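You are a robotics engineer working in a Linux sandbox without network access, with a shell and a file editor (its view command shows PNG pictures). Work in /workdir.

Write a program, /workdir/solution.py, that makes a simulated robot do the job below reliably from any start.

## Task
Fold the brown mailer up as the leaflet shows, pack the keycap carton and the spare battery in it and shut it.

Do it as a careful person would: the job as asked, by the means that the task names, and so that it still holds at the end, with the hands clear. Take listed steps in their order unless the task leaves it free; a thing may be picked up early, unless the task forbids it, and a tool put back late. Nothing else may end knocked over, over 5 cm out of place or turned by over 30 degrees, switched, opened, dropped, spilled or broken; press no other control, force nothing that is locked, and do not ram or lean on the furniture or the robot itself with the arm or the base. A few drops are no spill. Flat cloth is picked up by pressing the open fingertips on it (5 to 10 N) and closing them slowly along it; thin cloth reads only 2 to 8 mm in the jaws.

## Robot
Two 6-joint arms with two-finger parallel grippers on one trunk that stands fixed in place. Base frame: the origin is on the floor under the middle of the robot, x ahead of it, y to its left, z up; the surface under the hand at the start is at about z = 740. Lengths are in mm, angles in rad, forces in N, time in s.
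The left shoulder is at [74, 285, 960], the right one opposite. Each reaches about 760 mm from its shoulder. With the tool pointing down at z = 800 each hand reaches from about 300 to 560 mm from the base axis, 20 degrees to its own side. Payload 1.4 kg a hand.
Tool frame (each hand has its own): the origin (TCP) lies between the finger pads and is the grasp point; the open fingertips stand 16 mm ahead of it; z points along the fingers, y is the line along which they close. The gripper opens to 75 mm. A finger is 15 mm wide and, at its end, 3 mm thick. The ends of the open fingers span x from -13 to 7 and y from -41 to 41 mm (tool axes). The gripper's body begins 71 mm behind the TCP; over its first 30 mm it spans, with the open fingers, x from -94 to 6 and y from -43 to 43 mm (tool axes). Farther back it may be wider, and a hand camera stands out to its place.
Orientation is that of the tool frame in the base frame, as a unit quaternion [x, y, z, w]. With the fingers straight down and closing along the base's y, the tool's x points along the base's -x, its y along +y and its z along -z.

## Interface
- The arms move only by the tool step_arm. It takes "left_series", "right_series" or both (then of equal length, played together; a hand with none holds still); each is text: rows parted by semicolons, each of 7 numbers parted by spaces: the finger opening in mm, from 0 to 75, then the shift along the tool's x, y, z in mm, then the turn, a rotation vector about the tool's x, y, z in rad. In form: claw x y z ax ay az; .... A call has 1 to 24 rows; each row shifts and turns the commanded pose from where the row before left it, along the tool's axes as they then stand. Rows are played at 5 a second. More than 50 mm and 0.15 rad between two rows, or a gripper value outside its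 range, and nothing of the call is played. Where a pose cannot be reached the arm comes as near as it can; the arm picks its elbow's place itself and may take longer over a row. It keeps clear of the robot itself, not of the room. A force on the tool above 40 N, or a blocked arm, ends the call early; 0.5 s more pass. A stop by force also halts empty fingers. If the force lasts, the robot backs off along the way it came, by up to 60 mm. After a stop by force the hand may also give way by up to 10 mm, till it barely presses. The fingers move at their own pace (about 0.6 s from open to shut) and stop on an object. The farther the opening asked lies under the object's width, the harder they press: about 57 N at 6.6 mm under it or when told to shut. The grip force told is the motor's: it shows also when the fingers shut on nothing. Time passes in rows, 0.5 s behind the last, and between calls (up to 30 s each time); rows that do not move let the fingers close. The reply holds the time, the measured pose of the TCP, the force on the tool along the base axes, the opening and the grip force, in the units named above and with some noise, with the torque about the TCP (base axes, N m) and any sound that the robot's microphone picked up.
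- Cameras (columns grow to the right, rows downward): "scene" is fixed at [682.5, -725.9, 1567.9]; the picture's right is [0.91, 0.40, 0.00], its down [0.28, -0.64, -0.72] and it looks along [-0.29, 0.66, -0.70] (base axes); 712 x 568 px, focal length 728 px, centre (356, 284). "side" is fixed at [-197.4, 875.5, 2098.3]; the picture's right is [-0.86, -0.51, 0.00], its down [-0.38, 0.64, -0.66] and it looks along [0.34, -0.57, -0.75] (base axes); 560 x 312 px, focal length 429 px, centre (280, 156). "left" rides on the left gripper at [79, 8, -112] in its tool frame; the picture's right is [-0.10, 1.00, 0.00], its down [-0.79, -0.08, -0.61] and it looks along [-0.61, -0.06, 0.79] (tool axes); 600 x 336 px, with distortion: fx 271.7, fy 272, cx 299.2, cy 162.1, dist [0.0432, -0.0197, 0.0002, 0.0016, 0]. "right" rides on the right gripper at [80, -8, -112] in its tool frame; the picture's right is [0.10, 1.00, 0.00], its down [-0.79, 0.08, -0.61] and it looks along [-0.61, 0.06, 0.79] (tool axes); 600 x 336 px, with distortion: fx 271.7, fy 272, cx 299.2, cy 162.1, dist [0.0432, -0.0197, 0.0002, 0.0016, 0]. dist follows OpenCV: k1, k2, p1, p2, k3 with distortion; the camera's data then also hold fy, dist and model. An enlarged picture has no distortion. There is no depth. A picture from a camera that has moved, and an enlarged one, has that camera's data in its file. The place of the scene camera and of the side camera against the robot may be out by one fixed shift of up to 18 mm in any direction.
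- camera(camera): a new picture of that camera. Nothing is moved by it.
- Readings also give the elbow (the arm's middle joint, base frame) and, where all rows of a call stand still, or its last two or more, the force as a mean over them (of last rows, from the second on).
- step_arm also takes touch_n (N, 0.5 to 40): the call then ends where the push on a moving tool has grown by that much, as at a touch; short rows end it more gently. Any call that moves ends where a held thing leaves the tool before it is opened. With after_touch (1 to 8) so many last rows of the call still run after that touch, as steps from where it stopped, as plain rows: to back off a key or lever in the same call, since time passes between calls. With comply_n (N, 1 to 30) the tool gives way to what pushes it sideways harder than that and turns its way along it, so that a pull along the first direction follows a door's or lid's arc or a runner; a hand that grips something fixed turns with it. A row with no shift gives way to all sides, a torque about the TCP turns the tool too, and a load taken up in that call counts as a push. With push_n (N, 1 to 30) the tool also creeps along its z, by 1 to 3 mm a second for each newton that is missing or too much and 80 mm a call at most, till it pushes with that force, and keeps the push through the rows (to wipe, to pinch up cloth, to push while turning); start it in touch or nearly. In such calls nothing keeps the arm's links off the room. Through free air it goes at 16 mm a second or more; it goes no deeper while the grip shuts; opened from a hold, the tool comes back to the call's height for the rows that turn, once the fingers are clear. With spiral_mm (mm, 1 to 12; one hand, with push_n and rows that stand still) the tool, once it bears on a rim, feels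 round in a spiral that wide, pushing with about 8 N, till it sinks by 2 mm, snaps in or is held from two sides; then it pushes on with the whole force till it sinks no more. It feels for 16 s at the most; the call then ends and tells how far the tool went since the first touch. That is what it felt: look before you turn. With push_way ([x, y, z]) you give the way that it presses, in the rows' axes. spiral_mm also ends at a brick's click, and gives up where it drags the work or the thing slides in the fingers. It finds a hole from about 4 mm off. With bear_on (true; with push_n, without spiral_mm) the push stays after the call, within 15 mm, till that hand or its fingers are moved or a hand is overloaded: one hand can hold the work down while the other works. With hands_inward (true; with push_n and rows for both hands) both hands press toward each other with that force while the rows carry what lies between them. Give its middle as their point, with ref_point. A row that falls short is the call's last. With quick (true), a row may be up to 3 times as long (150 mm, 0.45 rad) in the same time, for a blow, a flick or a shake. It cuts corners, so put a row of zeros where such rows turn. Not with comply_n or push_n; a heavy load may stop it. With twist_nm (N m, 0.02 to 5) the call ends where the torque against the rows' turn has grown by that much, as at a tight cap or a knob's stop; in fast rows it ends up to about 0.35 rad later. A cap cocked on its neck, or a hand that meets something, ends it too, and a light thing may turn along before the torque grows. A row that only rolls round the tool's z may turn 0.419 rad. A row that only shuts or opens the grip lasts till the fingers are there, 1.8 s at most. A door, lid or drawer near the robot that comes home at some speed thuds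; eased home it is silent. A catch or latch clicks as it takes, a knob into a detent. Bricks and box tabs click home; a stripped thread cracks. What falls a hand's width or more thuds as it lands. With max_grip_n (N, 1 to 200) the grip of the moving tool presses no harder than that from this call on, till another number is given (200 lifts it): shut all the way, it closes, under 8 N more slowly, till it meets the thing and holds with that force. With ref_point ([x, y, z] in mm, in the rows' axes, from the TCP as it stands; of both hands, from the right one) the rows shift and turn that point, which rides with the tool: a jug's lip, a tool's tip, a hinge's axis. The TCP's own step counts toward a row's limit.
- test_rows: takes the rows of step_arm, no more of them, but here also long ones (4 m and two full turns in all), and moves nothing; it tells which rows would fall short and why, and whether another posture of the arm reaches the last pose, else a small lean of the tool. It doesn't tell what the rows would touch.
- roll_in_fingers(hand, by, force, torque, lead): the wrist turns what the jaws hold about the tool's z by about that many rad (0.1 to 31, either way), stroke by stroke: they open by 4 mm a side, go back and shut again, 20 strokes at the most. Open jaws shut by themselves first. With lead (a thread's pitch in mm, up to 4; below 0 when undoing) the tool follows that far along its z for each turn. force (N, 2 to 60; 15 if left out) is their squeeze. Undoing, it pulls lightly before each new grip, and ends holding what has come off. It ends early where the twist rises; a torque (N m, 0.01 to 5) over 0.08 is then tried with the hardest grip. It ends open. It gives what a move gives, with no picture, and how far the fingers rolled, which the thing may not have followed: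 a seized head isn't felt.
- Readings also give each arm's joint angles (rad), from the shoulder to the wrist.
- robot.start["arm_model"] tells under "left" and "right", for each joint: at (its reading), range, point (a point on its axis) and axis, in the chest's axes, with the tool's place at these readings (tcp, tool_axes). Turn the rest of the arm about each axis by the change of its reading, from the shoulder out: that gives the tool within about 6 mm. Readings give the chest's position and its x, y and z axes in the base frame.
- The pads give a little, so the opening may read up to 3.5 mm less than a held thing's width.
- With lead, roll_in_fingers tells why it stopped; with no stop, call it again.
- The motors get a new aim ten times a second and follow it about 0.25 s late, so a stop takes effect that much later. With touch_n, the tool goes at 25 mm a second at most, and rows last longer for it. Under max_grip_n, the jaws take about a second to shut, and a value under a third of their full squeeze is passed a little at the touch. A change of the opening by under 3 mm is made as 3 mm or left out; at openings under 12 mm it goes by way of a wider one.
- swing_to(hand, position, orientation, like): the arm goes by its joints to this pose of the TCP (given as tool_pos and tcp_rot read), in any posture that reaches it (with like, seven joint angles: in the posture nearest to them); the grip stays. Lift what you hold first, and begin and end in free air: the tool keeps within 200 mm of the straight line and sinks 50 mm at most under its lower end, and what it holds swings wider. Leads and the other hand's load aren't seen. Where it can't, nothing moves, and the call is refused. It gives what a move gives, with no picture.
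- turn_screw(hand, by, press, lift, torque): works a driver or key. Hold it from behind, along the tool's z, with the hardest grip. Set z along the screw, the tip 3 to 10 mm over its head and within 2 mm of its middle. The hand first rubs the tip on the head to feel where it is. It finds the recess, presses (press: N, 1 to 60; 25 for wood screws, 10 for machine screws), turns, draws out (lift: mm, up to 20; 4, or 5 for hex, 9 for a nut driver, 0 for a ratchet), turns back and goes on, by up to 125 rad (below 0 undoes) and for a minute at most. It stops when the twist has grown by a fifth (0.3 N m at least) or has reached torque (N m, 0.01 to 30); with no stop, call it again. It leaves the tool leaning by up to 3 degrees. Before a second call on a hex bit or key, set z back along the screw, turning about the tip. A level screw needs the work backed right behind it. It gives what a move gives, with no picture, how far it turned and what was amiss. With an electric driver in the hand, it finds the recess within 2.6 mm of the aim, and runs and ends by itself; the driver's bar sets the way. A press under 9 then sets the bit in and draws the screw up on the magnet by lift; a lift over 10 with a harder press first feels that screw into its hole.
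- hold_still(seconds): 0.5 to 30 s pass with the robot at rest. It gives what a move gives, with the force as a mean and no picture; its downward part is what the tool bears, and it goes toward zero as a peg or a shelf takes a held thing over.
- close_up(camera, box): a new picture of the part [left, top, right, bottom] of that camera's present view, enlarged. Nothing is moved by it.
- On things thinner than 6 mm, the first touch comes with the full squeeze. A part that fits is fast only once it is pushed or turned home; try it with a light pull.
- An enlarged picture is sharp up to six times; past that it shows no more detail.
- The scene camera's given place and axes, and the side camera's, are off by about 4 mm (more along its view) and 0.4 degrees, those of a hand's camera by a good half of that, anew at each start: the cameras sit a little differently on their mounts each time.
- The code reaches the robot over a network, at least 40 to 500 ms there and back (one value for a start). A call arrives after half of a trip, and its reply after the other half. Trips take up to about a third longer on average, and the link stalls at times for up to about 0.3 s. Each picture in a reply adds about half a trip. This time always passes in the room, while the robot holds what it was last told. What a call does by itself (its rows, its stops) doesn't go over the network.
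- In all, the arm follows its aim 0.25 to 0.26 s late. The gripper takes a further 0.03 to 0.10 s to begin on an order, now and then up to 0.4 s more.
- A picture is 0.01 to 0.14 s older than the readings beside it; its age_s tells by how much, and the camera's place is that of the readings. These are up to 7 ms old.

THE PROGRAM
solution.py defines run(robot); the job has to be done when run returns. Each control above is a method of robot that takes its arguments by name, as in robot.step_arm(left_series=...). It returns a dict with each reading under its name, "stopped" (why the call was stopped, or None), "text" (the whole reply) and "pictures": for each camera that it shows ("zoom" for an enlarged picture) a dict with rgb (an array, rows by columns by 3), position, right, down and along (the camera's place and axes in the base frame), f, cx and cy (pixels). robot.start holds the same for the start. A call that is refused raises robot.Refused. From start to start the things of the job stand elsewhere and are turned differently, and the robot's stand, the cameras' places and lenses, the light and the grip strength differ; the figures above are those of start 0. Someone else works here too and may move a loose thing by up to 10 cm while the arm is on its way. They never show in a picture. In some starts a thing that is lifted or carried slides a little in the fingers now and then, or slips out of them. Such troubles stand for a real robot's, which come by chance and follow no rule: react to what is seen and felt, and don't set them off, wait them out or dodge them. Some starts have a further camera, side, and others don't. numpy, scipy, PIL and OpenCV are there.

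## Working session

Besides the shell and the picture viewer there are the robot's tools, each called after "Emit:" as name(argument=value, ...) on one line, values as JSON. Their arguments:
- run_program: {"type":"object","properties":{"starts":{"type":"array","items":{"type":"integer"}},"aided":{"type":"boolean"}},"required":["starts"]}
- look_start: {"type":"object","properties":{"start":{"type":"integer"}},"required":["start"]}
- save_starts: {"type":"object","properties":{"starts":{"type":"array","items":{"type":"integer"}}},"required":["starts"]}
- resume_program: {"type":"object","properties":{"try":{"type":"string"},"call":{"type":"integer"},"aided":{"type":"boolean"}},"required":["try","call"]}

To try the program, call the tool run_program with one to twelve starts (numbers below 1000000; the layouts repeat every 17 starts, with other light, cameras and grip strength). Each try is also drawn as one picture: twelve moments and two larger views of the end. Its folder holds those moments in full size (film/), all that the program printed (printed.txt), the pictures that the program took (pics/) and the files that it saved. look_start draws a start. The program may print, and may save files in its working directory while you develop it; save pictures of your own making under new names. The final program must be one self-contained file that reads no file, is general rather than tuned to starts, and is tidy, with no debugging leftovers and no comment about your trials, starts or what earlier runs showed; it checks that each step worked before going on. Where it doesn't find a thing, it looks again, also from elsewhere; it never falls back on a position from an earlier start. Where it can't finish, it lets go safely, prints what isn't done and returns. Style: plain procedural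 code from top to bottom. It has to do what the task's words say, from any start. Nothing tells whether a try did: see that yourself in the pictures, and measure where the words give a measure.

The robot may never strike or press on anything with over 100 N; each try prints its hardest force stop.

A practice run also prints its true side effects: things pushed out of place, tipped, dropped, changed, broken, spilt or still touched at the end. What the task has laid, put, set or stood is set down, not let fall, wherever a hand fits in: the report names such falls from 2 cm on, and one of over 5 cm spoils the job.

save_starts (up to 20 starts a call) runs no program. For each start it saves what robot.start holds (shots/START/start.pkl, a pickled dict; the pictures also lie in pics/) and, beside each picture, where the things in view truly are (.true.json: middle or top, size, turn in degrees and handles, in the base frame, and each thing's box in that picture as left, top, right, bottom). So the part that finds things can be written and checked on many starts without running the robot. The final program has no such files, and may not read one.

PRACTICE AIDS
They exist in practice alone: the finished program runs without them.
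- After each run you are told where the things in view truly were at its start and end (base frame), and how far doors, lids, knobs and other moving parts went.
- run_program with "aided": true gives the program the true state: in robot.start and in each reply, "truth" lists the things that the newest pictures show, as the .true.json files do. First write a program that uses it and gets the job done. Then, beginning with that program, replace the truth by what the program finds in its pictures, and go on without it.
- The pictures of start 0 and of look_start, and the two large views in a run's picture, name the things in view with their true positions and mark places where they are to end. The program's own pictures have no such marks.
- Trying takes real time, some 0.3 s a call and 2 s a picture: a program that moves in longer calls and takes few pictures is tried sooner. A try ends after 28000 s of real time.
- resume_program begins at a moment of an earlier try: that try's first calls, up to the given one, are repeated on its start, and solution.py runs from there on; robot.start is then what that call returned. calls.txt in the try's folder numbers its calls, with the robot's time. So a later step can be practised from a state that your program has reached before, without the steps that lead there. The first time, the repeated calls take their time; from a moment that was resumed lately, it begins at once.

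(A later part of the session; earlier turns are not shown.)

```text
truly, at the start (base frame, mm): brown mailer middle [421.0, -114.0, 741.0], turned -165.0 degrees; keycap carton middle [299.0, -404.0, 748.0], turned 76.0 degrees; brown mailer inside top [422.0, -118.0, 743.0], turned -165.0 degrees; spare battery middle [291.0, 126.0, 749.0], turned 150.0 degrees; brown mailer right back ear middle [337.0, -222.0, 741.0], turned to 0.0 degrees (shut 90.0, open 0.0); brown mailer right front ear middle [295.0, -61.0, 741.0], turned to -0.0 degrees (shut 90.0, open 0.0); brown mailer right lid wing middle [367.0, -302.0, 741.0], turned to 0.0 degrees (shut 90.0, open 0.0); brown mailer right wall top middle [273.0, -153.0, 741.0], turned to 0.0 degrees (shut 90.0, open 0.0); brown mailer right outer wall middle [306.0, -144.0, 741.0], turned to -0.0 degrees (shut 90.0, open 0.0); brown mailer right inner wall middle [241.0, -161.0, 741.0], turned to 0.0 degrees (shut 90.0, open 0.0); brown mailer front wall middle [400.0, -33.0, 741.0], turned to 0.0 degrees (shut 90.0, open 0.0); brown mailer back wall middle [442.0, -196.0, 741.0], turned to -0.0 degrees (shut 90.0, open 0.0); brown mailer lid middle [463.0, -276.0, 741.0], turned to -0.0 degrees (shut 90.0, open 0.0); brown mailer tuck flap middle [483.0, -353.0, 741.0], turned to -0.0 degrees (shut 90.0, open 0.0); brown mailer left front ear middle [505.0, -6.0, 741.0], turned to -0.0 degrees (shut 90.0, open 0.0); brown mailer left lid wing middle [559.0, -251.0, 741.0], turned to 0.0 degrees (shut 90.0, open 0.0)
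truly, at the end (base frame, mm): brown mailer middle [387.0, 0.0, 742.0], turned -89.0 degrees; keycap carton middle [299.0, -404.0, 748.0], turned 76.0 degrees; brown mailer inside top [391.0, 0.0, 743.0], turned -89.0 degrees; spare battery middle [382.0, 333.0, 749.0], turned 179.0 degrees; brown mailer right wall top middle [389.0, -85.0, 802.0], turned to 92.5 degrees (shut 90.0, open 0.0); brown mailer right lid wing middle [468.0, -98.0, 850.0], turned to -1.0 degrees (shut 90.0, open 0.0); brown mailer left lid wing middle [463.0, 101.0, 850.0], turned to 0.1 degrees (shut 90.0, open 0.0); brown mailer left front ear middle [354.0, 90.0, 771.0], turned to 76.1 degrees (shut 90.0, open 0.0); brown mailer right outer wall middle [389.0, -88.0, 772.0], turned to 89.5 degrees (shut 90.0, open 0.0); brown mailer right front ear middle [358.0, -86.0, 771.0], turned to 89.5 degrees (shut 90.0, open 0.0); brown mailer right inner wall middle [389.0, -81.0, 772.0], turned to 86.9 degrees (shut 90.0, open 0.0); brown mailer left back ear middle [423.0, 102.0, 771.0], turned to 46.9 degrees (shut 90.0, open 0.0); brown mailer right back ear middle [420.0, -84.0, 771.0], turned to 89.5 degrees (shut 90.0, open 0.0); brown mailer left outer wall middle [385.0, 119.0, 742.0], turned to -0.0 degrees (shut 90.0, open 0.0); brown mailer lid middle [465.0, 2.0, 850.0], turned to -22.7 degrees (shut 90.0, open 0.0); brown mailer left wall top middle [384.0, 153.0, 742.0], turned to 12.4 degrees (shut 90.0, open 0.0)
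truly, parts that move: brown mailer right back ear turns from 90 (shut) to 0 (open) degrees: 0 at the start, -27.9 to 155.9 on the way, 89.5 at the end; brown mailer right front ear turns from 90 (shut) to 0 (open) degrees: -0 at the start, -27.6 to 162.4 on the way, 89.5 at the end; brown mailer right lid wing turns from 90 (shut) to 0 (open) degrees: 0 at the start, -1.2 to 8.2 on the way, -1 at the end; brown mailer right wall top turns from 90 (shut) to 0 (open) degrees: 0 at the start, -0.2 to 96.2 on the way, 92.5 at the end; brown mailer right outer wall turns from 90 (shut) to 0 (open) degrees: -0 at the start, -0.1 to 90.4 on the way, 89.5 at the end; brown mailer right inner wall turns from 90 (shut) to 0 (open) degrees: 0 at the start, 0 to 111.5 on the way, 86.9 at the end; brown mailer front wall turns from 90 (shut) to 0 (open) degrees: 0 at the start, -0.5 to 146.3 on the way, 88.5 at the end; brown mailer back wall turns from 90 (shut) to 0 (open) degrees: -0 at the start, -0 to 146.8 on the way, 87.9 at the end

start 123: the program ran to its end; ended at 720 s after 370 calls; force stops 0; side effects: none; picture: runs/112_start123/film.png
truly, at the start (base frame, mm): brown mailer middle [448.0, 54.0, 741.0], turned -148.0 degrees; keycap carton middle [401.0, -377.0, 748.0], turned 19.0 degrees; brown mailer inside top [451.0, 51.0, 743.0], turned -148.0 degrees; spare battery middle [323.0, 326.0, 749.0], turned -125.0 degrees; brown mailer right front ear middle [312.0, 66.0, 741.0], turned to -0.0 degrees (shut 90.0, open 0.0); brown mailer front wall middle [404.0, 125.0, 741.0], turned to 0.0 degrees (shut 90.0, open 0.0); brown mailer right outer wall middle [348.0, -9.0, 741.0], turned to -0.0 degrees (shut 90.0, open 0.0);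 brown mailer right wall top middle [319.0, -28.0, 741.0], turned to 0.0 degrees (shut 90.0, open 0.0); brown mailer right inner wall middle [291.0, -45.0, 741.0], turned to 0.0 degrees (shut 90.0, open 0.0); brown mailer left front ear middle [496.0, 182.0, 741.0], turned to -0.0 degrees (shut 90.0, open 0.0); brown mailer right back ear middle [401.0, -74.0, 741.0], turned to 0.0 degrees (shut 90.0, open 0.0); brown mailer left outer wall middle [549.0, 118.0, 741.0], turned to -0.0 degrees (shut 90.0, open 0.0); brown mailer back wall middle [494.0, -17.0, 741.0], turned to -0.0 degrees (shut 90.0, open 0.0); brown mailer left wall top middle [578.0, 136.0, 741.0], turned to 0.0 degrees (shut 90.0, open 0.0); brown mailer left back ear middle [585.0, 42.0, 741.0], turned to 0.0 degrees (shut 90.0, open 0.0); brown mailer left inner wall middle [606.0, 153.0, 741.0], turned to 0.0 degrees (shut 90.0, open 0.0)
truly, at the end (base frame, mm): brown mailer middle [356.0, 4.0, 741.0], turned -98.0 degrees; keycap carton middle [361.0, -16.0, 751.0], turned 83.0 degrees; spare battery middle [366.0, 54.0, 752.0], turned 174.0 degrees; brown mailer right wall top middle [345.0, -81.0, 803.0], turned to 89.1 degrees (shut 90.0, open 0.0); brown mailer left wall top middle [367.0, 88.0, 803.0], turned to 89.5 degrees (shut 90.0, open 0.0); brown mailer right lid wing middle [347.0, -73.0, 778.0], turned to 89.2 degrees (shut 90.0, open 0.0); brown mailer right outer wall middle [344.0, -84.0, 772.0], turned to 89.5 degrees (shut 90.0, open 0.0); brown mailer left lid wing middle [367.0, 80.0, 778.0], turned to 89.0 degrees (shut 90.0, open 0.0); brown mailer right front ear middle [314.0, -77.0, 771.0], turned to 89.5 degrees (shut 90.0, open 0.0); brown mailer right inner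 wall middle [345.0, -77.0, 773.0], turned to 90.2 degrees (shut 90.0, open 0.0); brown mailer left front ear middle [337.0, 92.0, 771.0], turned to 89.5 degrees (shut 90.0, open 0.0); brown mailer left outer wall middle [368.0, 91.0, 772.0], turned to 89.5 degrees (shut 90.0, open 0.0); brown mailer left inner wall middle [367.0, 84.0, 773.0], turned to 89.8 degrees (shut 90.0, open 0.0); brown mailer left back ear middle [397.0, 84.0, 770.0], turned to 89.5 degrees (shut 90.0, open 0.0); brown mailer lid middle [356.0, 4.0, 800.0], turned to 91.4 degrees (shut 90.0, open 0.0); brown mailer front wall middle [302.0, 11.0, 772.0], turned to 89.3 degrees (shut 90.0, open 0.0)
truly, parts that move: brown mailer right front ear turns from 90 (shut) to 0 (open) degrees: -0 at the start, -26.9 to 163.9 on the way, 89.5 at the end; brown mailer front wall turns from 90 (shut) to 0 (open) degrees: 0 at the start, 0 to 146.1 on the way, 89.3 at the end; brown mailer right outer wall turns from 90 (shut) to 0 (open) degrees: -0 at the start, -0.1 to 90.5 on the way, 89.5 at the end; brown mailer right wall top turns from 90 (shut) to 0 (open) degrees: 0 at the start, -0.4 to 94.9 on the way, 89.1 at the end; brown mailer right inner wall turns from 90 (shut) to 0 (open) degrees: 0 at the start, 0 to 110.1 on the way, 90.2 at the end; brown mailer left front ear turns from 90 (shut) to 0 (open) degrees: -0 at the start, -26.9 to 161.9 on the way, 89.5 at the end; brown mailer right back ear turns from 90 (shut) to 0 (open) degrees: 0 at the start, -25.6 to 154 on the way, 89.5 at the end; brown mailer left outer wall turns from 90 (shut) to 0 (open) degrees: -0 at the start, -0 to 90.4 on the way, 89.5 at the end

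start 124: the program ran to its end; ended at 865 s after 422 calls; force stops 0; side effects: none; picture: runs/112_start124/film.png
truly, at the start (base frame, mm): brown mailer middle [495.0, 5.0, 741.0], turned 118.0 degrees; keycap carton middle [457.0, -424.0, 748.0], turned -98.0 degrees; brown mailer inside top [491.0, 3.0, 743.0], turned 118.0 degrees; spare battery middle [529.0, 231.0, 749.0], turned -106.0 degrees; brown mailer tuck flap middle [277.0, -111.0, 741.0], turned to -0.0 degrees (shut 90.0, open 0.0); test card middle [130.0, 590.0, 850.0], turned 3.0 degrees; brown mailer lid middle [347.0, -74.0, 741.0], turned to -0.0 degrees (shut 90.0, open 0.0); brown mailer left lid wing middle [394.0, -162.0, 741.0], turned to 0.0 degrees (shut 90.0, open 0.0); brown mailer right lid wing middle [300.0, 14.0, 741.0], turned to 0.0 degrees (shut 90.0, open 0.0); brown mailer back wall middle [420.0, -35.0, 741.0], turned to -0.0 degrees (shut 90.0, open 0.0); brown mailer left back ear middle [473.0, -130.0, 741.0], turned to 0.0 degrees (shut 90.0, open 0.0); brown mailer right back ear middle [370.0, 62.0, 741.0], turned to 0.0 degrees (shut 90.0, open 0.0); brown mailer left outer wall middle [551.0, -100.0, 741.0], turned to -0.0 degrees (shut 90.0, open 0.0); brown mailer left wall top middle [567.0, -129.0, 741.0], turned to 0.0 degrees (shut 90.0, open 0.0); brown mailer left inner wall middle [583.0, -159.0, 741.0], turned to 0.0 degrees (shut 90.0, open 0.0); brown mailer right outer wall middle [439.0, 110.0, 741.0], turned to -0.0 degrees (shut 90.0, open 0.0)
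truly, at the end (base frame, mm): brown mailer middle [391.0, 0.0, 741.0], turned -93.0 degrees; keycap carton middle [392.0, -20.0, 751.0], turned 87.0 degrees; brown mailer inside top [395.0, 0.0, 743.0], turned -93.0 degrees; brown mailer right wall top middle [386.0, -85.0, 803.0], turned to 88.0 degrees (shut 90.0, open 0.0); brown mailer left wall top middle [396.0, 85.0, 802.0], turned to 90.6 degrees (shut 90.0, open 0.0); brown mailer right lid wing middle [387.0, -77.0, 778.0], turned to 89.4 degrees (shut 90.0, open 0.0); brown mailer right outer wall middle [386.0, -88.0, 772.0], turned to 89.5 degrees (shut 90.0, open 0.0); brown mailer right front ear middle [355.0, -83.0, 771.0], turned to 89.5 degrees (shut 90.0, open 0.0); brown mailer right inner wall middle [386.0, -81.0, 773.0], turned to 91.3 degrees (shut 90.0, open 0.0); brown mailer left lid wing middle [396.0, 76.0, 778.0], turned to 90.7 degrees (shut 90.0, open 0.0); brown mailer left front ear middle [365.0, 87.0, 771.0], turned to 89.5 degrees (shut 90.0, open 0.0); brown mailer left outer wall middle [396.0, 88.0, 772.0], turned to 89.5 degrees (shut 90.0, open 0.0); brown mailer left inner wall middle [395.0, 81.0, 772.0], turned to 88.7 degrees (shut 90.0, open 0.0); brown mailer right back ear middle [415.0, -87.0, 770.0], turned to 89.5 degrees (shut 90.0, open 0.0); brown mailer left back ear middle [425.0, 83.0, 770.0], turned to 89.5 degrees (shut 90.0, open 0.0); brown mailer lid middle [391.0, 0.0, 800.0], turned to 91.3 degrees (shut 90.0, open 0.0)
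truly, parts that move: brown mailer tuck flap turns from 90 (shut) to 0 (open) degrees: -0 at the start, -1.1 to 129.4 on the way, 88.3 at the end; brown mailer lid turns from 90 (shut) to 0 (open) degrees: -0 at the start, -43.1 to 91.3 on the way, 91.3 at the end; brown mailer left lid wing turns from 90 (shut) to 0 (open) degrees: 0 at the start, 0 to 158.2 on the way, 90.7 at the end; brown mailer right lid wing turns from 90 (shut) to 0 (open) degrees: 0 at the start, 0 to 155.7 on the way, 89.4 at the end; brown mailer back wall turns from 90 (shut) to 0 (open) degrees: -0 at the start, -0.1 to 146.4 on the way, 91.2 at the end; brown mailer left back ear turns from 90 (shut) to 0 (open) degrees: 0 at the start, -27.9 to 150.9 on the way, 89.5 at the end; brown mailer right back ear turns from 90 (shut) to 0 (open) degrees: 0 at the start, -27.9 to 158.8 on the way, 89.5 at the end; brown mailer left outer wall turns from 90 (shut) to 0 (open) degrees: -0 at the start, -0.5 to 90.4 on the way, 89.5 at the end

start 125: the program ran to its end; ended at 636 s after 356 calls; force stops 0; side effects: none; picture: runs/112_start125/film.png
truly, at the start (base frame, mm): brown mailer middle [442.0, -81.0, 741.0], turned -104.0 degrees; keycap carton middle [518.0, -314.0, 748.0], turned -151.0 degrees; brown mailer inside top [446.0, -82.0, 743.0], turned -104.0 degrees; spare battery middle [382.0, 221.0, 749.0], turned -62.0 degrees; brown mailer left front ear middle [388.0, 45.0, 741.0], turned to -0.0 degrees (shut 90.0, open 0.0); brown mailer front wall middle [360.0, -60.0, 741.0], turned to 0.0 degrees (shut 90.0, open 0.0); brown mailer left outer wall middle [471.0, 35.0, 741.0], turned to -0.0 degrees (shut 90.0, open 0.0); brown mailer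 left wall top middle [479.0, 68.0, 741.0], turned to 0.0 degrees (shut 90.0, open 0.0); brown mailer left inner wall middle [487.0, 100.0, 741.0], turned to 0.0 degrees (shut 90.0, open 0.0); brown mailer right front ear middle [335.0, -166.0, 741.0], turned to -0.0 degrees (shut 90.0, open 0.0); brown mailer left back ear middle [549.0, 5.0, 741.0], turned to 0.0 degrees (shut 90.0, open 0.0); brown mailer right inner wall middle [397.0, -261.0, 741.0], turned to 0.0 degrees (shut 90.0, open 0.0); brown mailer right outer wall middle [413.0, -196.0, 741.0], turned to -0.0 degrees (shut 90.0, open 0.0); brown mailer back wall middle [524.0, -101.0, 741.0], turned to -0.0 degrees (shut 90.0, open 0.0); brown mailer right wall top middle [405.0, -229.0, 741.0], turned to 0.0 degrees (shut 90.0, open 0.0); brown mailer right back ear middle [496.0, -206.0, 741.0], turned to 0.0 degrees (shut 90.0, open 0.0)
truly, at the end (base frame, mm): brown mailer middle [356.0, 2.0, 741.0], turned -91.0 degrees; keycap carton middle [361.0, -17.0, 751.0], turned -91.0 degrees; brown mailer inside top [360.0, 2.0, 743.0], turned -91.0 degrees; spare battery middle [360.0, 55.0, 752.0], turned 1.0 degrees; brown mailer right wall top middle [355.0, -84.0, 803.0], turned to 89.6 degrees (shut 90.0, open 0.0); brown mailer left wall top middle [357.0, 87.0, 802.0], turned to 90.6 degrees (shut 90.0, open 0.0); brown mailer right lid wing middle [356.0, -75.0, 778.0], turned to 90.2 degrees (shut 90.0, open 0.0); brown mailer left lid wing middle [357.0, 79.0, 778.0], turned to 90.0 degrees (shut 90.0, open 0.0); brown mailer right outer wall middle [355.0, -87.0, 772.0], turned to 89.5 degrees (shut 90.0, open 0.0); brown mailer left outer wall middle [357.0, 90.0, 772.0], turned to 89.5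 degrees (shut 90.0, open 0.0); brown mailer left front ear middle [326.0, 87.0, 771.0], turned to 89.5 degrees (shut 90.0, open 0.0); brown mailer right inner wall middle [355.0, -80.0, 773.0], turned to 89.8 degrees (shut 90.0, open 0.0); brown mailer left inner wall middle [356.0, 83.0, 772.0], turned to 88.8 degrees (shut 90.0, open 0.0); brown mailer right front ear middle [324.0, -83.0, 771.0], turned to 89.5 degrees (shut 90.0, open 0.0); brown mailer right back ear middle [384.0, -84.0, 770.0], turned to 89.5 degrees (shut 90.0, open 0.0); brown mailer left back ear middle [386.0, 86.0, 770.0], turned to 89.5 degrees (shut 90.0, open 0.0)
truly, parts that move: brown mailer left front ear turns from 90 (shut) to 0 (open) degrees: -0 at the start, -27.9 to 165.8 on the way, 89.5 at the end; brown mailer front wall turns from 90 (shut) to 0 (open) degrees: 0 at the start, 0 to 147 on the way, 89.4 at the end; brown mailer left outer wall turns from 90 (shut) to 0 (open) degrees: -0 at the start, -0 to 90.5 on the way, 89.5 at the end; brown mailer left wall top turns from 90 (shut) to 0 (open) degrees: 0 at the start, -0.3 to 99 on the way, 90.6 at the end; brown mailer left inner wall turns from 90 (shut) to 0 (open) degrees: 0 at the start, 0 to 111.9 on the way, 88.8 at the end; brown mailer right front ear turns from 90 (shut) to 0 (open) degrees: -0 at the start, -27.9 to 164.7 on the way, 89.5 at the end; brown mailer left back ear turns from 90 (shut) to 0 (open) degrees: 0 at the start, -26.6 to 160.5 on the way, 89.5 at the end; brown mailer right inner wall turns from 90 (shut) to 0 (open) degrees: 0 at the start, 0 to 109.6 on the way, 89.8 at the end
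```

```bash
cd /workdir && python3 -W ignore dev/an.py 112 | cut -c1-420; cat dev/lg.sh; echo; cut -c1-220 runs/112_start118/log.txt | head -40
```

```text
start114 FAIL sh0.65 | [30] sliding the mailer: stopped in row 11 (right hand): the force on the tool passed its limit | #229 right hand out of reach, approached as far as the arm can: row 1 (row 1: the arm would meet the robot's b | [201] lock the side wall: out of reach | #230 right hand out of reach, approached as far as the arm can: row 2 (row 2: the arm would meet the robot's b | #232 right hand out of reach, ap
start115 OK sh0.53 | [51] sliding the mailer: stopped in row 21 (right hand): the force on the tool passed its limit | [203] lock the side wall: stopped in row 3 (left hand): the force on the tool passed its limit a | [269] moving the carton: the carton is not in the fingers | carton pack #269 x2
start116 OK sh0.59 | 
start117 FAIL sh0.50 | [96] Stopped: could not fold the front wall. Not done: the front and back walls, the ears, the  | front wall R #96 x4
start118 FAIL  | [0] Stopped: the flat mailer was not found. Not done: finding the mailer and the things, makin
start119 OK sh0.56 | #176 right hand out of reach, approached as far as the arm can: row 1 (row 1: the arm would meet the robot's b | [149] lock the side wall: out of reach | look14 achieve [1.6, 1.1, 0.4] Lbe=75(+13)
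start120 FAIL sh0.44 Rwing=-14(+13) lid=-24 | #230 right hand out of reach, approached as far as the arm can: row 2 (row 2: the arm would meet the robot's b | [203] lock the side wall: out of reach | look16 achieve [1.5, 1.1, 0.0] Rwing=-15(+15) Rtop=85(-28) Rinner=95(-48) Lbe=61(+32) Lfe=77(+13) | look17 achieve [2.7, 2.2, -0.4] Rwing=-15(+14) Lbe=61(+29) | lock the side wall R #203 x2 | look18 slide_mailer [2.0, -0
start121 OK sh0.55 | #128 the left forearm leant on something, up to 10 N | #129 the left forearm leant on something, up to 10 N
start122 FAIL sh0.49 lid=-23 | #219 right hand out of reach, approached as far as the arm can: row 4 (row 4: the arm would meet the robot's b | [192] lock the side wall: out of reach | look18 achieve [1.2, 1.3, 0.1] Rtop=91(-42) Rinner=88(+9) | look19 achieve [1.8, 0.5, 1.0] Lbe=46(+40) | lock the side wall R #192 x2 | look20 slide_mailer [-0.4, -0.2, 0.9] Lbe=46(+39) | look21 lift_side_flap [0.0, -0.6, 1.0] Lbe=46(+
start123 OK sh0.41 lid=91 | [296] shut the lid: the lid or its tuck does not follow the fingers | look42 achieve [-1.4, -0.2, -0.1] tuck=78(+18) | shut the lid L #296 x2
start124 OK sh0.59 | 
start125 OK sh0.60 | look41 lower_lid [1.2, -3.9, 1.5] front=90(+16)
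#!/bin/bash
# lg.sh run start [from-pattern]: compact log
f=$(ls -d /workdir/runs/$(printf %03d $1)_start$2)/log.txt
sed -n "/${3:-.}/,\$p" $f | sed -E 's/ moved \[[^]]*\]//; s/ sh(-?[0-9.]*) [0-9.]*s / s\1 /; s/ t[0-9]+ / /; s/ achieve:[0-9]+//; s/ (R|L)(inner|top)=(8[3-9]|9[0-6])(\([-+][0-9]\))?//g; s/\| H [^W]*W/W/; s/  +/ /g' | cut -c1-${W:-150}

== survey #0 t0
Stopped: the flat mailer was not found. Not done: finding the mailer and the things, making room, the front and back walls, the ears, the side walls, packing, shutting the lid.
```

```bash
cd /workdir && cat src/d_look.py src/i_run.py
```

```text
def photograph(camera):
    """A view from a hand's camera, or the part of the scene camera's view that holds the mailer."""
    if camera != "scene":
        return make_view(call("camera", camera=hand(camera))["pictures"][hand(camera)], hand(camera))
    wide, middle = aim_view(S["scene"], S["x"]), np.r_[S["x"][BOX:BOX + 2], TABLE + 50]
    size = np.array(wide["dark"].shape[::-1])
    half = size * min(0.5, 240 * wide["f"][0] / np.linalg.norm(middle - wide["eye"]) / size[1])
    centre = np.clip(project(wide, middle)[0], half, size - half)
    box = np.clip([centre - half, centre + half], 0, size).ravel().tolist()
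    return make_view(call("close_up", camera=camera, box=box)["pictures"]["zoom"], camera)


def pose_grid(pose, shifts, turns):
    return pose + np.stack(np.meshgrid(shifts, shifts, turns), -1).reshape(-1, 3)


def carry_all(points, pose, poses):
    """The points as they ride along from pose to each of the poses."""
    (c, s), (x, y) = cos_sin(poses[:, 2:] - pose[2]), (points[:, :2] - pose[:2]).T
    return np.dstack([poses[:, :1] + c * x - s * y, poses[:, 1:2] + s * x + c * y, points[:, 2] + 0 * c])


def search_pose(views, span, step, reach):
    """Moves the estimate to the place within span mm where the edges fit best."""
    pose, count = S["x"][BOX:BOX + 3], int(span / step)
    poses = pose_grid(pose, step * np.arange(-count, count + 1), step / 3 * np.arange(-count, count + 1))
    score = -0.1 * np.linalg.norm((poses - pose) * [1, 1, 3], axis=1)
    for view in views:
        _, points, along = visible_edges(S["x"], view["eye"])
        points, along = points[::3], along[::3]
        for yaw in np.unique(poses[:, 2]):
            these, middle = poses[:, 2] == yaw, np.r_[pose[:2], yaw]
            runs = np.diff([project(view, carry(p, pose, middle))[0] for p in (points, points + along)], axis=0)[0]
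            uv, ok = project(view, carry_all(points, pose, poses[these]))
            score[these] += (evidence(view, reach)[(direction_bin(runs), *pixel(view, uv))] * ok).sum(1)
    S["x"][BOX:BOX + 3] = poses[score.argmax()]


def search_creases(views, ranges):
    """Tries the creases through their ranges, from the floor outward: first a crease together with the next one, then each alone."""
    names = sorted(ranges, key=NAMES.index)
    pairs = [[PANELS[name][0], name] for name in names if PANELS[name][0] in ranges and name.split()[-1] not in ("ear", "wing")]
    rounds = [(pair, 5, 8) for pair in pairs] + [([name], 3, 4) for name in names if name not in sum(pairs, [])]
    for group, step, reach in sorted(rounds, key=lambda round: NAMES.index(round[0][-1])) + [([name], 2, 3) for name in names]:
        names = [name for name in names if name not in group]
        counted = 1 - CARRIED[:, [NAMES.index(name) - 1 for name in names]].max(1, initial=0)
        slots, x, scores = [CREASE[name] for name in group], S["x"].copy(), []
        sweeps = [np.arange(ranges[name][0], ranges[name][1] + 1, step) for name in group]
        tried = np.dstack(np.meshgrid(*sweeps)).reshape(-1, len(group))
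        for x[slots] in tried:
            scores.append(agreement(views, x, reach)[0] @ counted)
        S["x"][slots] = tried[(scores - 0.05 * abs(tried - S["x"][slots]).sum(1)).argmax()]


def named(name):
    return name if name in CREASE else ("right " if S["side"] > 0 else "left ") + name


def angle(name):
    return S["x"][CREASE[named(name)]]


def expect(angles):
    for name, value in angles.items():
        S["x"][CREASE[named(name)]] = value


def share(views):
    """From -1 to 1: how well the views bear the estimate out."""
    total, count = agreement(views, S["x"])
    return total.sum() / (count.sum() + 20)


def suspect(ranges):
    """Notes creases that the next look has to search for, each with the range that it may be in."""
    S["ranges"].update({named(name): span for name, span in ranges.items()})


def measure(views, ranges):
    """Fits the expected shape, and the one found by searching the doubtful creases; keeps what the pictures bear out better."""
    believed, results = S["x"].copy(), []
    for doubtful in ({}, {name: span for name, span in ranges.items() if name not in S["locked"]})[:1 + bool(ranges)]:
        S["x"] = believed.copy()
        search_creases(views, doubtful)
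        fit(views, np.r_[3, 3, 1, [0.05 if name in S["locked"] else 3 if abs(angle(name)) > 2 else 0.5 for name in CREASE]])
        results.append((agreement(views, S["x"])[0].sum(), S["x"].copy()))
    S["x"] = max(results, key=lambda result: result[0])[1]


def glance(ranges, camera="work"):
    """Measures creases with one hand's camera alone."""
    measure([photograph(camera)], {named(name): span for name, span in ranges.items()})


def look():
    """Measures the mailer's pose and its creases with three cameras; searches farther where they fit badly."""
    views, believed, results = [photograph(camera) for camera in ("left", "right", "scene")], S["x"].copy(), []
    for spans in ([(24, 4, 4)], [(130, 10, 9), (12, 3, 3)]):
        S["x"] = believed.copy()
        for span in spans:
            search_pose(views, *span)
        measure(views, S["ranges"])
        results.append((share(views), S["x"].copy()))
        if results[-1][0] > 0.4:
            break
    S["match"], best = max(results, key=lambda result: result[0])
    if S["match"] < 0:
        S["x"] = believed
        raise Trouble("the mailer does not show as expected")
    S["x"], S["ranges"] = best, {}
    return views


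def whole_scene():
    return make_view(call("camera", camera="scene")["pictures"]["scene"], "scene")


def find_mailer():
    """Looks at the mailer; where it does not show as expected, looks again from higher up and searches all around."""
    try:
        look()
    except Trouble as trouble:
        print("%s: looking again" % trouble)
        use_frame([370, 0, -90])
        move(work=[way([170, -20, 220], ori(0, 10, -5), 0)], hold=[way([-170, -20, 220], ori(180, -10, -5), 0)])
        search_pose([aim_view(view, S["x"]) for view in (photograph("left"), photograph("right"), whole_scene())], 300, 20, 14)
        suspect({name: (angle(name) - 45, angle(name) + 45) for name in CREASE if abs(angle(name)) > 8 and name not in S["ranges"]})
        look()


# ---------------------------------------------------------------- the things to be packed

ITEMS = {"battery": (70, 38, 18), "carton": (95, 50, 17)}
FLOOR = 3


def item_tone(view, name):
    """How far each pixel's colour is from the table's toward the orange battery's or the green carton's, up to 1."""
    if name not in view:
        red = cv2.GaussianBlur(view["colour"][..., 1], (0, 0), 1)
        red -= np.median(red[(view["tint"] > 0.3) & ~view["dark"]])
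        view[name] = np.clip(red / 1.8 if name == "battery" else -red / 1.6, 0, 1)
    return view[name]


def behind_wall(eye, points):
    """Whether the line of sight to these points inside the mailer misses its opening."""
    crossing = points + (eye - points) * (TABLE + 63 - points[..., 2:]) / (eye - points)[..., 2:]
    return (abs(carry(crossing, S["x"][BOX:BOX + 3], ZERO)[..., :2]) > [77, 50]).any(-1)


def item_scores(view, name, poses, base, margin):
    """For each pose and side of the thing, how much more its colour shows just inside its outline than outside."""
    length, width, height = ITEMS[name]
    out = np.repeat([EX, EY, -EX, -EY], 9, 0)
    rim = (out + cross(UP, out) * np.tile(np.linspace(-0.8, 0.8, 9), 4)[:, None]) * [length / 2, width / 2, 0]
    inner, outer = [carry_all(rim + out * d, ZERO, poses) for d in (-margin, margin)]
    hides_foot = ((view["eye"] - inner) * (outer - inner)).sum(2, keepdims=True) < 0
    tones = []
    for points in (inner, outer):
        points = points + UP * (TABLE + base + height * hides_foot)
        uv, ok = project(view, points, hands=False)
        if base == FLOOR:
            ok &= ~behind_wall(view["eye"], points)
        tones.append(np.where(ok, sample(item_tone(view, name), uv), np.nan))
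    return np.nan_to_num(tones[0] - tones[1]).reshape(-1, 4, 9).mean(2)


def fit_item(views, name, place, base=0):
    """The thing's pose near place, and how clearly its two worst opposite sides show."""
    pose, turns = np.r_[place[:2], 0], np.arange(0, 180, 10)
    for step in (6, 2, 0.7):
        poses = pose_grid(pose, step * np.arange(-4, 5), turns)
        sides = np.array([item_scores(view, name, poses, base, max(step, 2.5)) for view in views])
        best = sides.sum((0, 2)).argmax()
        pose, turns = poses[best], step * np.arange(-3, 4) / 2
    return pose, sides[:, best].max(0).reshape(2, 2).mean(0).min()


def find_item(views, name, base=0):
    """Searches the table within reach for the thing; None where it does not show."""
    grid, votes, found = table_grid(base + 12, 5), 0, []
    for view in views:
        uv, ok = project(view, grid, hands=False)
        votes = votes + ok * (sample(item_tone(view, name), uv) > 0.85)
    votes = cv2.GaussianBlur(votes.astype(np.float32), (0, 0), 3) * (grid[..., 0] > 90) * (grid[..., 0] < 720)
    for _ in range(3):
        place = grid.reshape(-1, 3)[votes.argmax()]
        votes *= np.linalg.norm(grid - place, axis=2) > 60
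        found.append(fit_item(views, name, place, base))
    pose, clarity = max(found, key=lambda candidate: candidate[1])
    return pose if clarity > 0.4 else None


# ---------------------------------------------------------------- the job

# Where each hand looks from at the beginning: the fingertips' place, and the hand's roll and leans.
SURVEY = [([330, -40, 210], (0, 0, 0)), ([300, -70, 200], (-90, 0, 5)), ([130, -80, 200], (-90, 0, 0)),
          ([150, 0, 170], (0, 10, 0)), ([150, 50, 150], (45, 15, 5)), ([170, -10, 110], (0, 35, 0)),
          ([130, -70, 130], (-45, 20, -20)), ([110, -20, 150], (-150, 25, -5))]


def begin(robot):
    S.update(robot=robot, read=dict(robot.start), arm={h: load_arm(robot.start, h) for h in HANDS}, x=FIRST_GUESS.copy(),
             clicks=0, locked=set(), ranges={}, side=1, trail=[], place=None, carrying=None, adrift=False,
             q={}, aim={}, sent={}, slide={}, trim={}, push={}, command={})
    S["grip"], S["scene"] = {h: gap(h) for h in HANDS}, make_view(robot.start["pictures"]["scene"], "scene")
    for h in HANDS:
        resync(h)


def survey():
    """Finds the blank, the table and the things, and calibrates the arms and cameras on the blank's outline."""
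    for _ in range(3):
        views = []
        use_frame([370, 0, -90])
        for i, (p, lean) in enumerate(SURVEY):
            goals = {}
            for S["side"] in (-1, 1):
                goals[hand("work")] = way(p, ori(*lean), 0)
            swing(**goals)
            views += [photograph(h) for h in HANDS]
            if i in (0, 3):
                views.append(whole_scene())
        good = views
        for _ in range(2):
            S["x"], S["doubt"] = FIRST_GUESS.copy(), np.diag(FIRST_DOUBT ** 2)
            find_blank([aim_view(view, S["x"]) for view in good][2:7])
            fit_blank(good)
            count, good = len(good), [view for view in good if share([view]) > 0.12 or agreement([view], S["x"])[1].sum() < 30]
            if len(good) == count or len(good) < 14:
                break
        for h in HANDS:
            resync(h)
        if len(good) >= 14:
            break
    else:
        raise Trouble("the flat mailer was not found")
    map_table(views)
    rest()
    for name in ITEMS:
        S[name] = find_item(views, name)
        if S[name] is None:
            S[name] = look_around(name)
            rest()


def achieve(task, step, lacking, tries, tolerance=0):
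    """Does a step until the pictures show that nothing is lacking."""
    slack = 1.7
    for attempt in range(tries):
        if lacking() <= 0:
            return
        slide_mailer(S["place"], slack)
        try:
            step(attempt)
            rest()
        except Trouble as trouble:
            print("%s: %s" % (task, trouble))
            slack = 0.8 if "reach" in str(trouble) else slack
            recover()
        find_mailer()
    if lacking() > tolerance:
        raise Trouble("could not " + task)


def make_room():
    """Chooses where the mailer is to be folded, and takes the things out of its way."""
    first = {side: work_place([338, -60 * side, -90 - 5 * side], [(-14 * side, 38), (-8 * side, -16), (0, 0)]) for side in (1, -1)}
    S["first side"] = min(first, key=lambda side: first[side][0] - 10 * side)
    S["places"] = first[S["first side"]][1], work_place([378, 0, -90], [(-85, -25), (85, -25), (-85, 25), (85, 25)])[1]
    beside_wings = carry(np.array([(x, y, 0) for x in (-215, 215) for y in range(20, 161, 20)]), ZERO, S["places"][1])
    S["swept"] = np.vstack([swept_places(S["x"][BOX:BOX + 3], S["places"]), beside_wings])
    for name in ITEMS:
        handle(name, put_aside, out_of_the_way)
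    find_mailer()


def fold_front_and_back():
    S["side"] = S["first side"]
    slide_mailer(S["places"][0])
    achieve("fold the front wall", raise_front, lambda: 82 - angle("front"), 4, 12)
    achieve("fold the back wall", raise_back, lambda: 79 - angle("back"), 4, 12)
    slide_mailer(S["places"][1])


def fold_all_ears():
    for S["side"] in (1, -1):
        achieve("fold the ears", fold_ears, lambda: EAR_FOLDED - min(angle("front ear"), angle("back ear")), 3, 15)


def fold_side_walls():
    for S["side"] in (1, -1):
        S["clicks"] = 0
        achieve("lock the side wall", build_side, lambda: named("inner") not in S["locked"], 4)


def pack_things():
    handle("battery", pack, packed)
    middle, half, _ = in_mailer("battery")
    S["filled to"] = middle[0] + half[0]
    handle("carton", pack, packed)


def close_mailer():
    for S["side"] in (1, -1):
        achieve("fold the lid's wing", fold_wing, lambda: WING_FOLDED - angle("wing"), 4, 4)
    achieve("shut the lid", shut_lid, lambda: max(87 - angle("lid"), 45 - angle("tuck"), 100 * (0.15 - S["match"])), 4, 2)


def run(robot):
    begin(robot)
    steps = [("finding the mailer and the things", survey), ("making room", make_room),
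             ("the front and back walls", fold_front_and_back), ("the ears", fold_all_ears),
             ("the side walls", fold_side_walls), ("packing", pack_things), ("shutting the lid", close_mailer)]
    for done, (_, step) in enumerate(steps):
        try:
            step()
        except Trouble as trouble:
            print("Stopped: %s. Not done: %s." % (trouble, ", ".join(name for name, _ in steps[done:])))
            lift_off()
            return
    print("The mailer is folded, packed and shut.")
```

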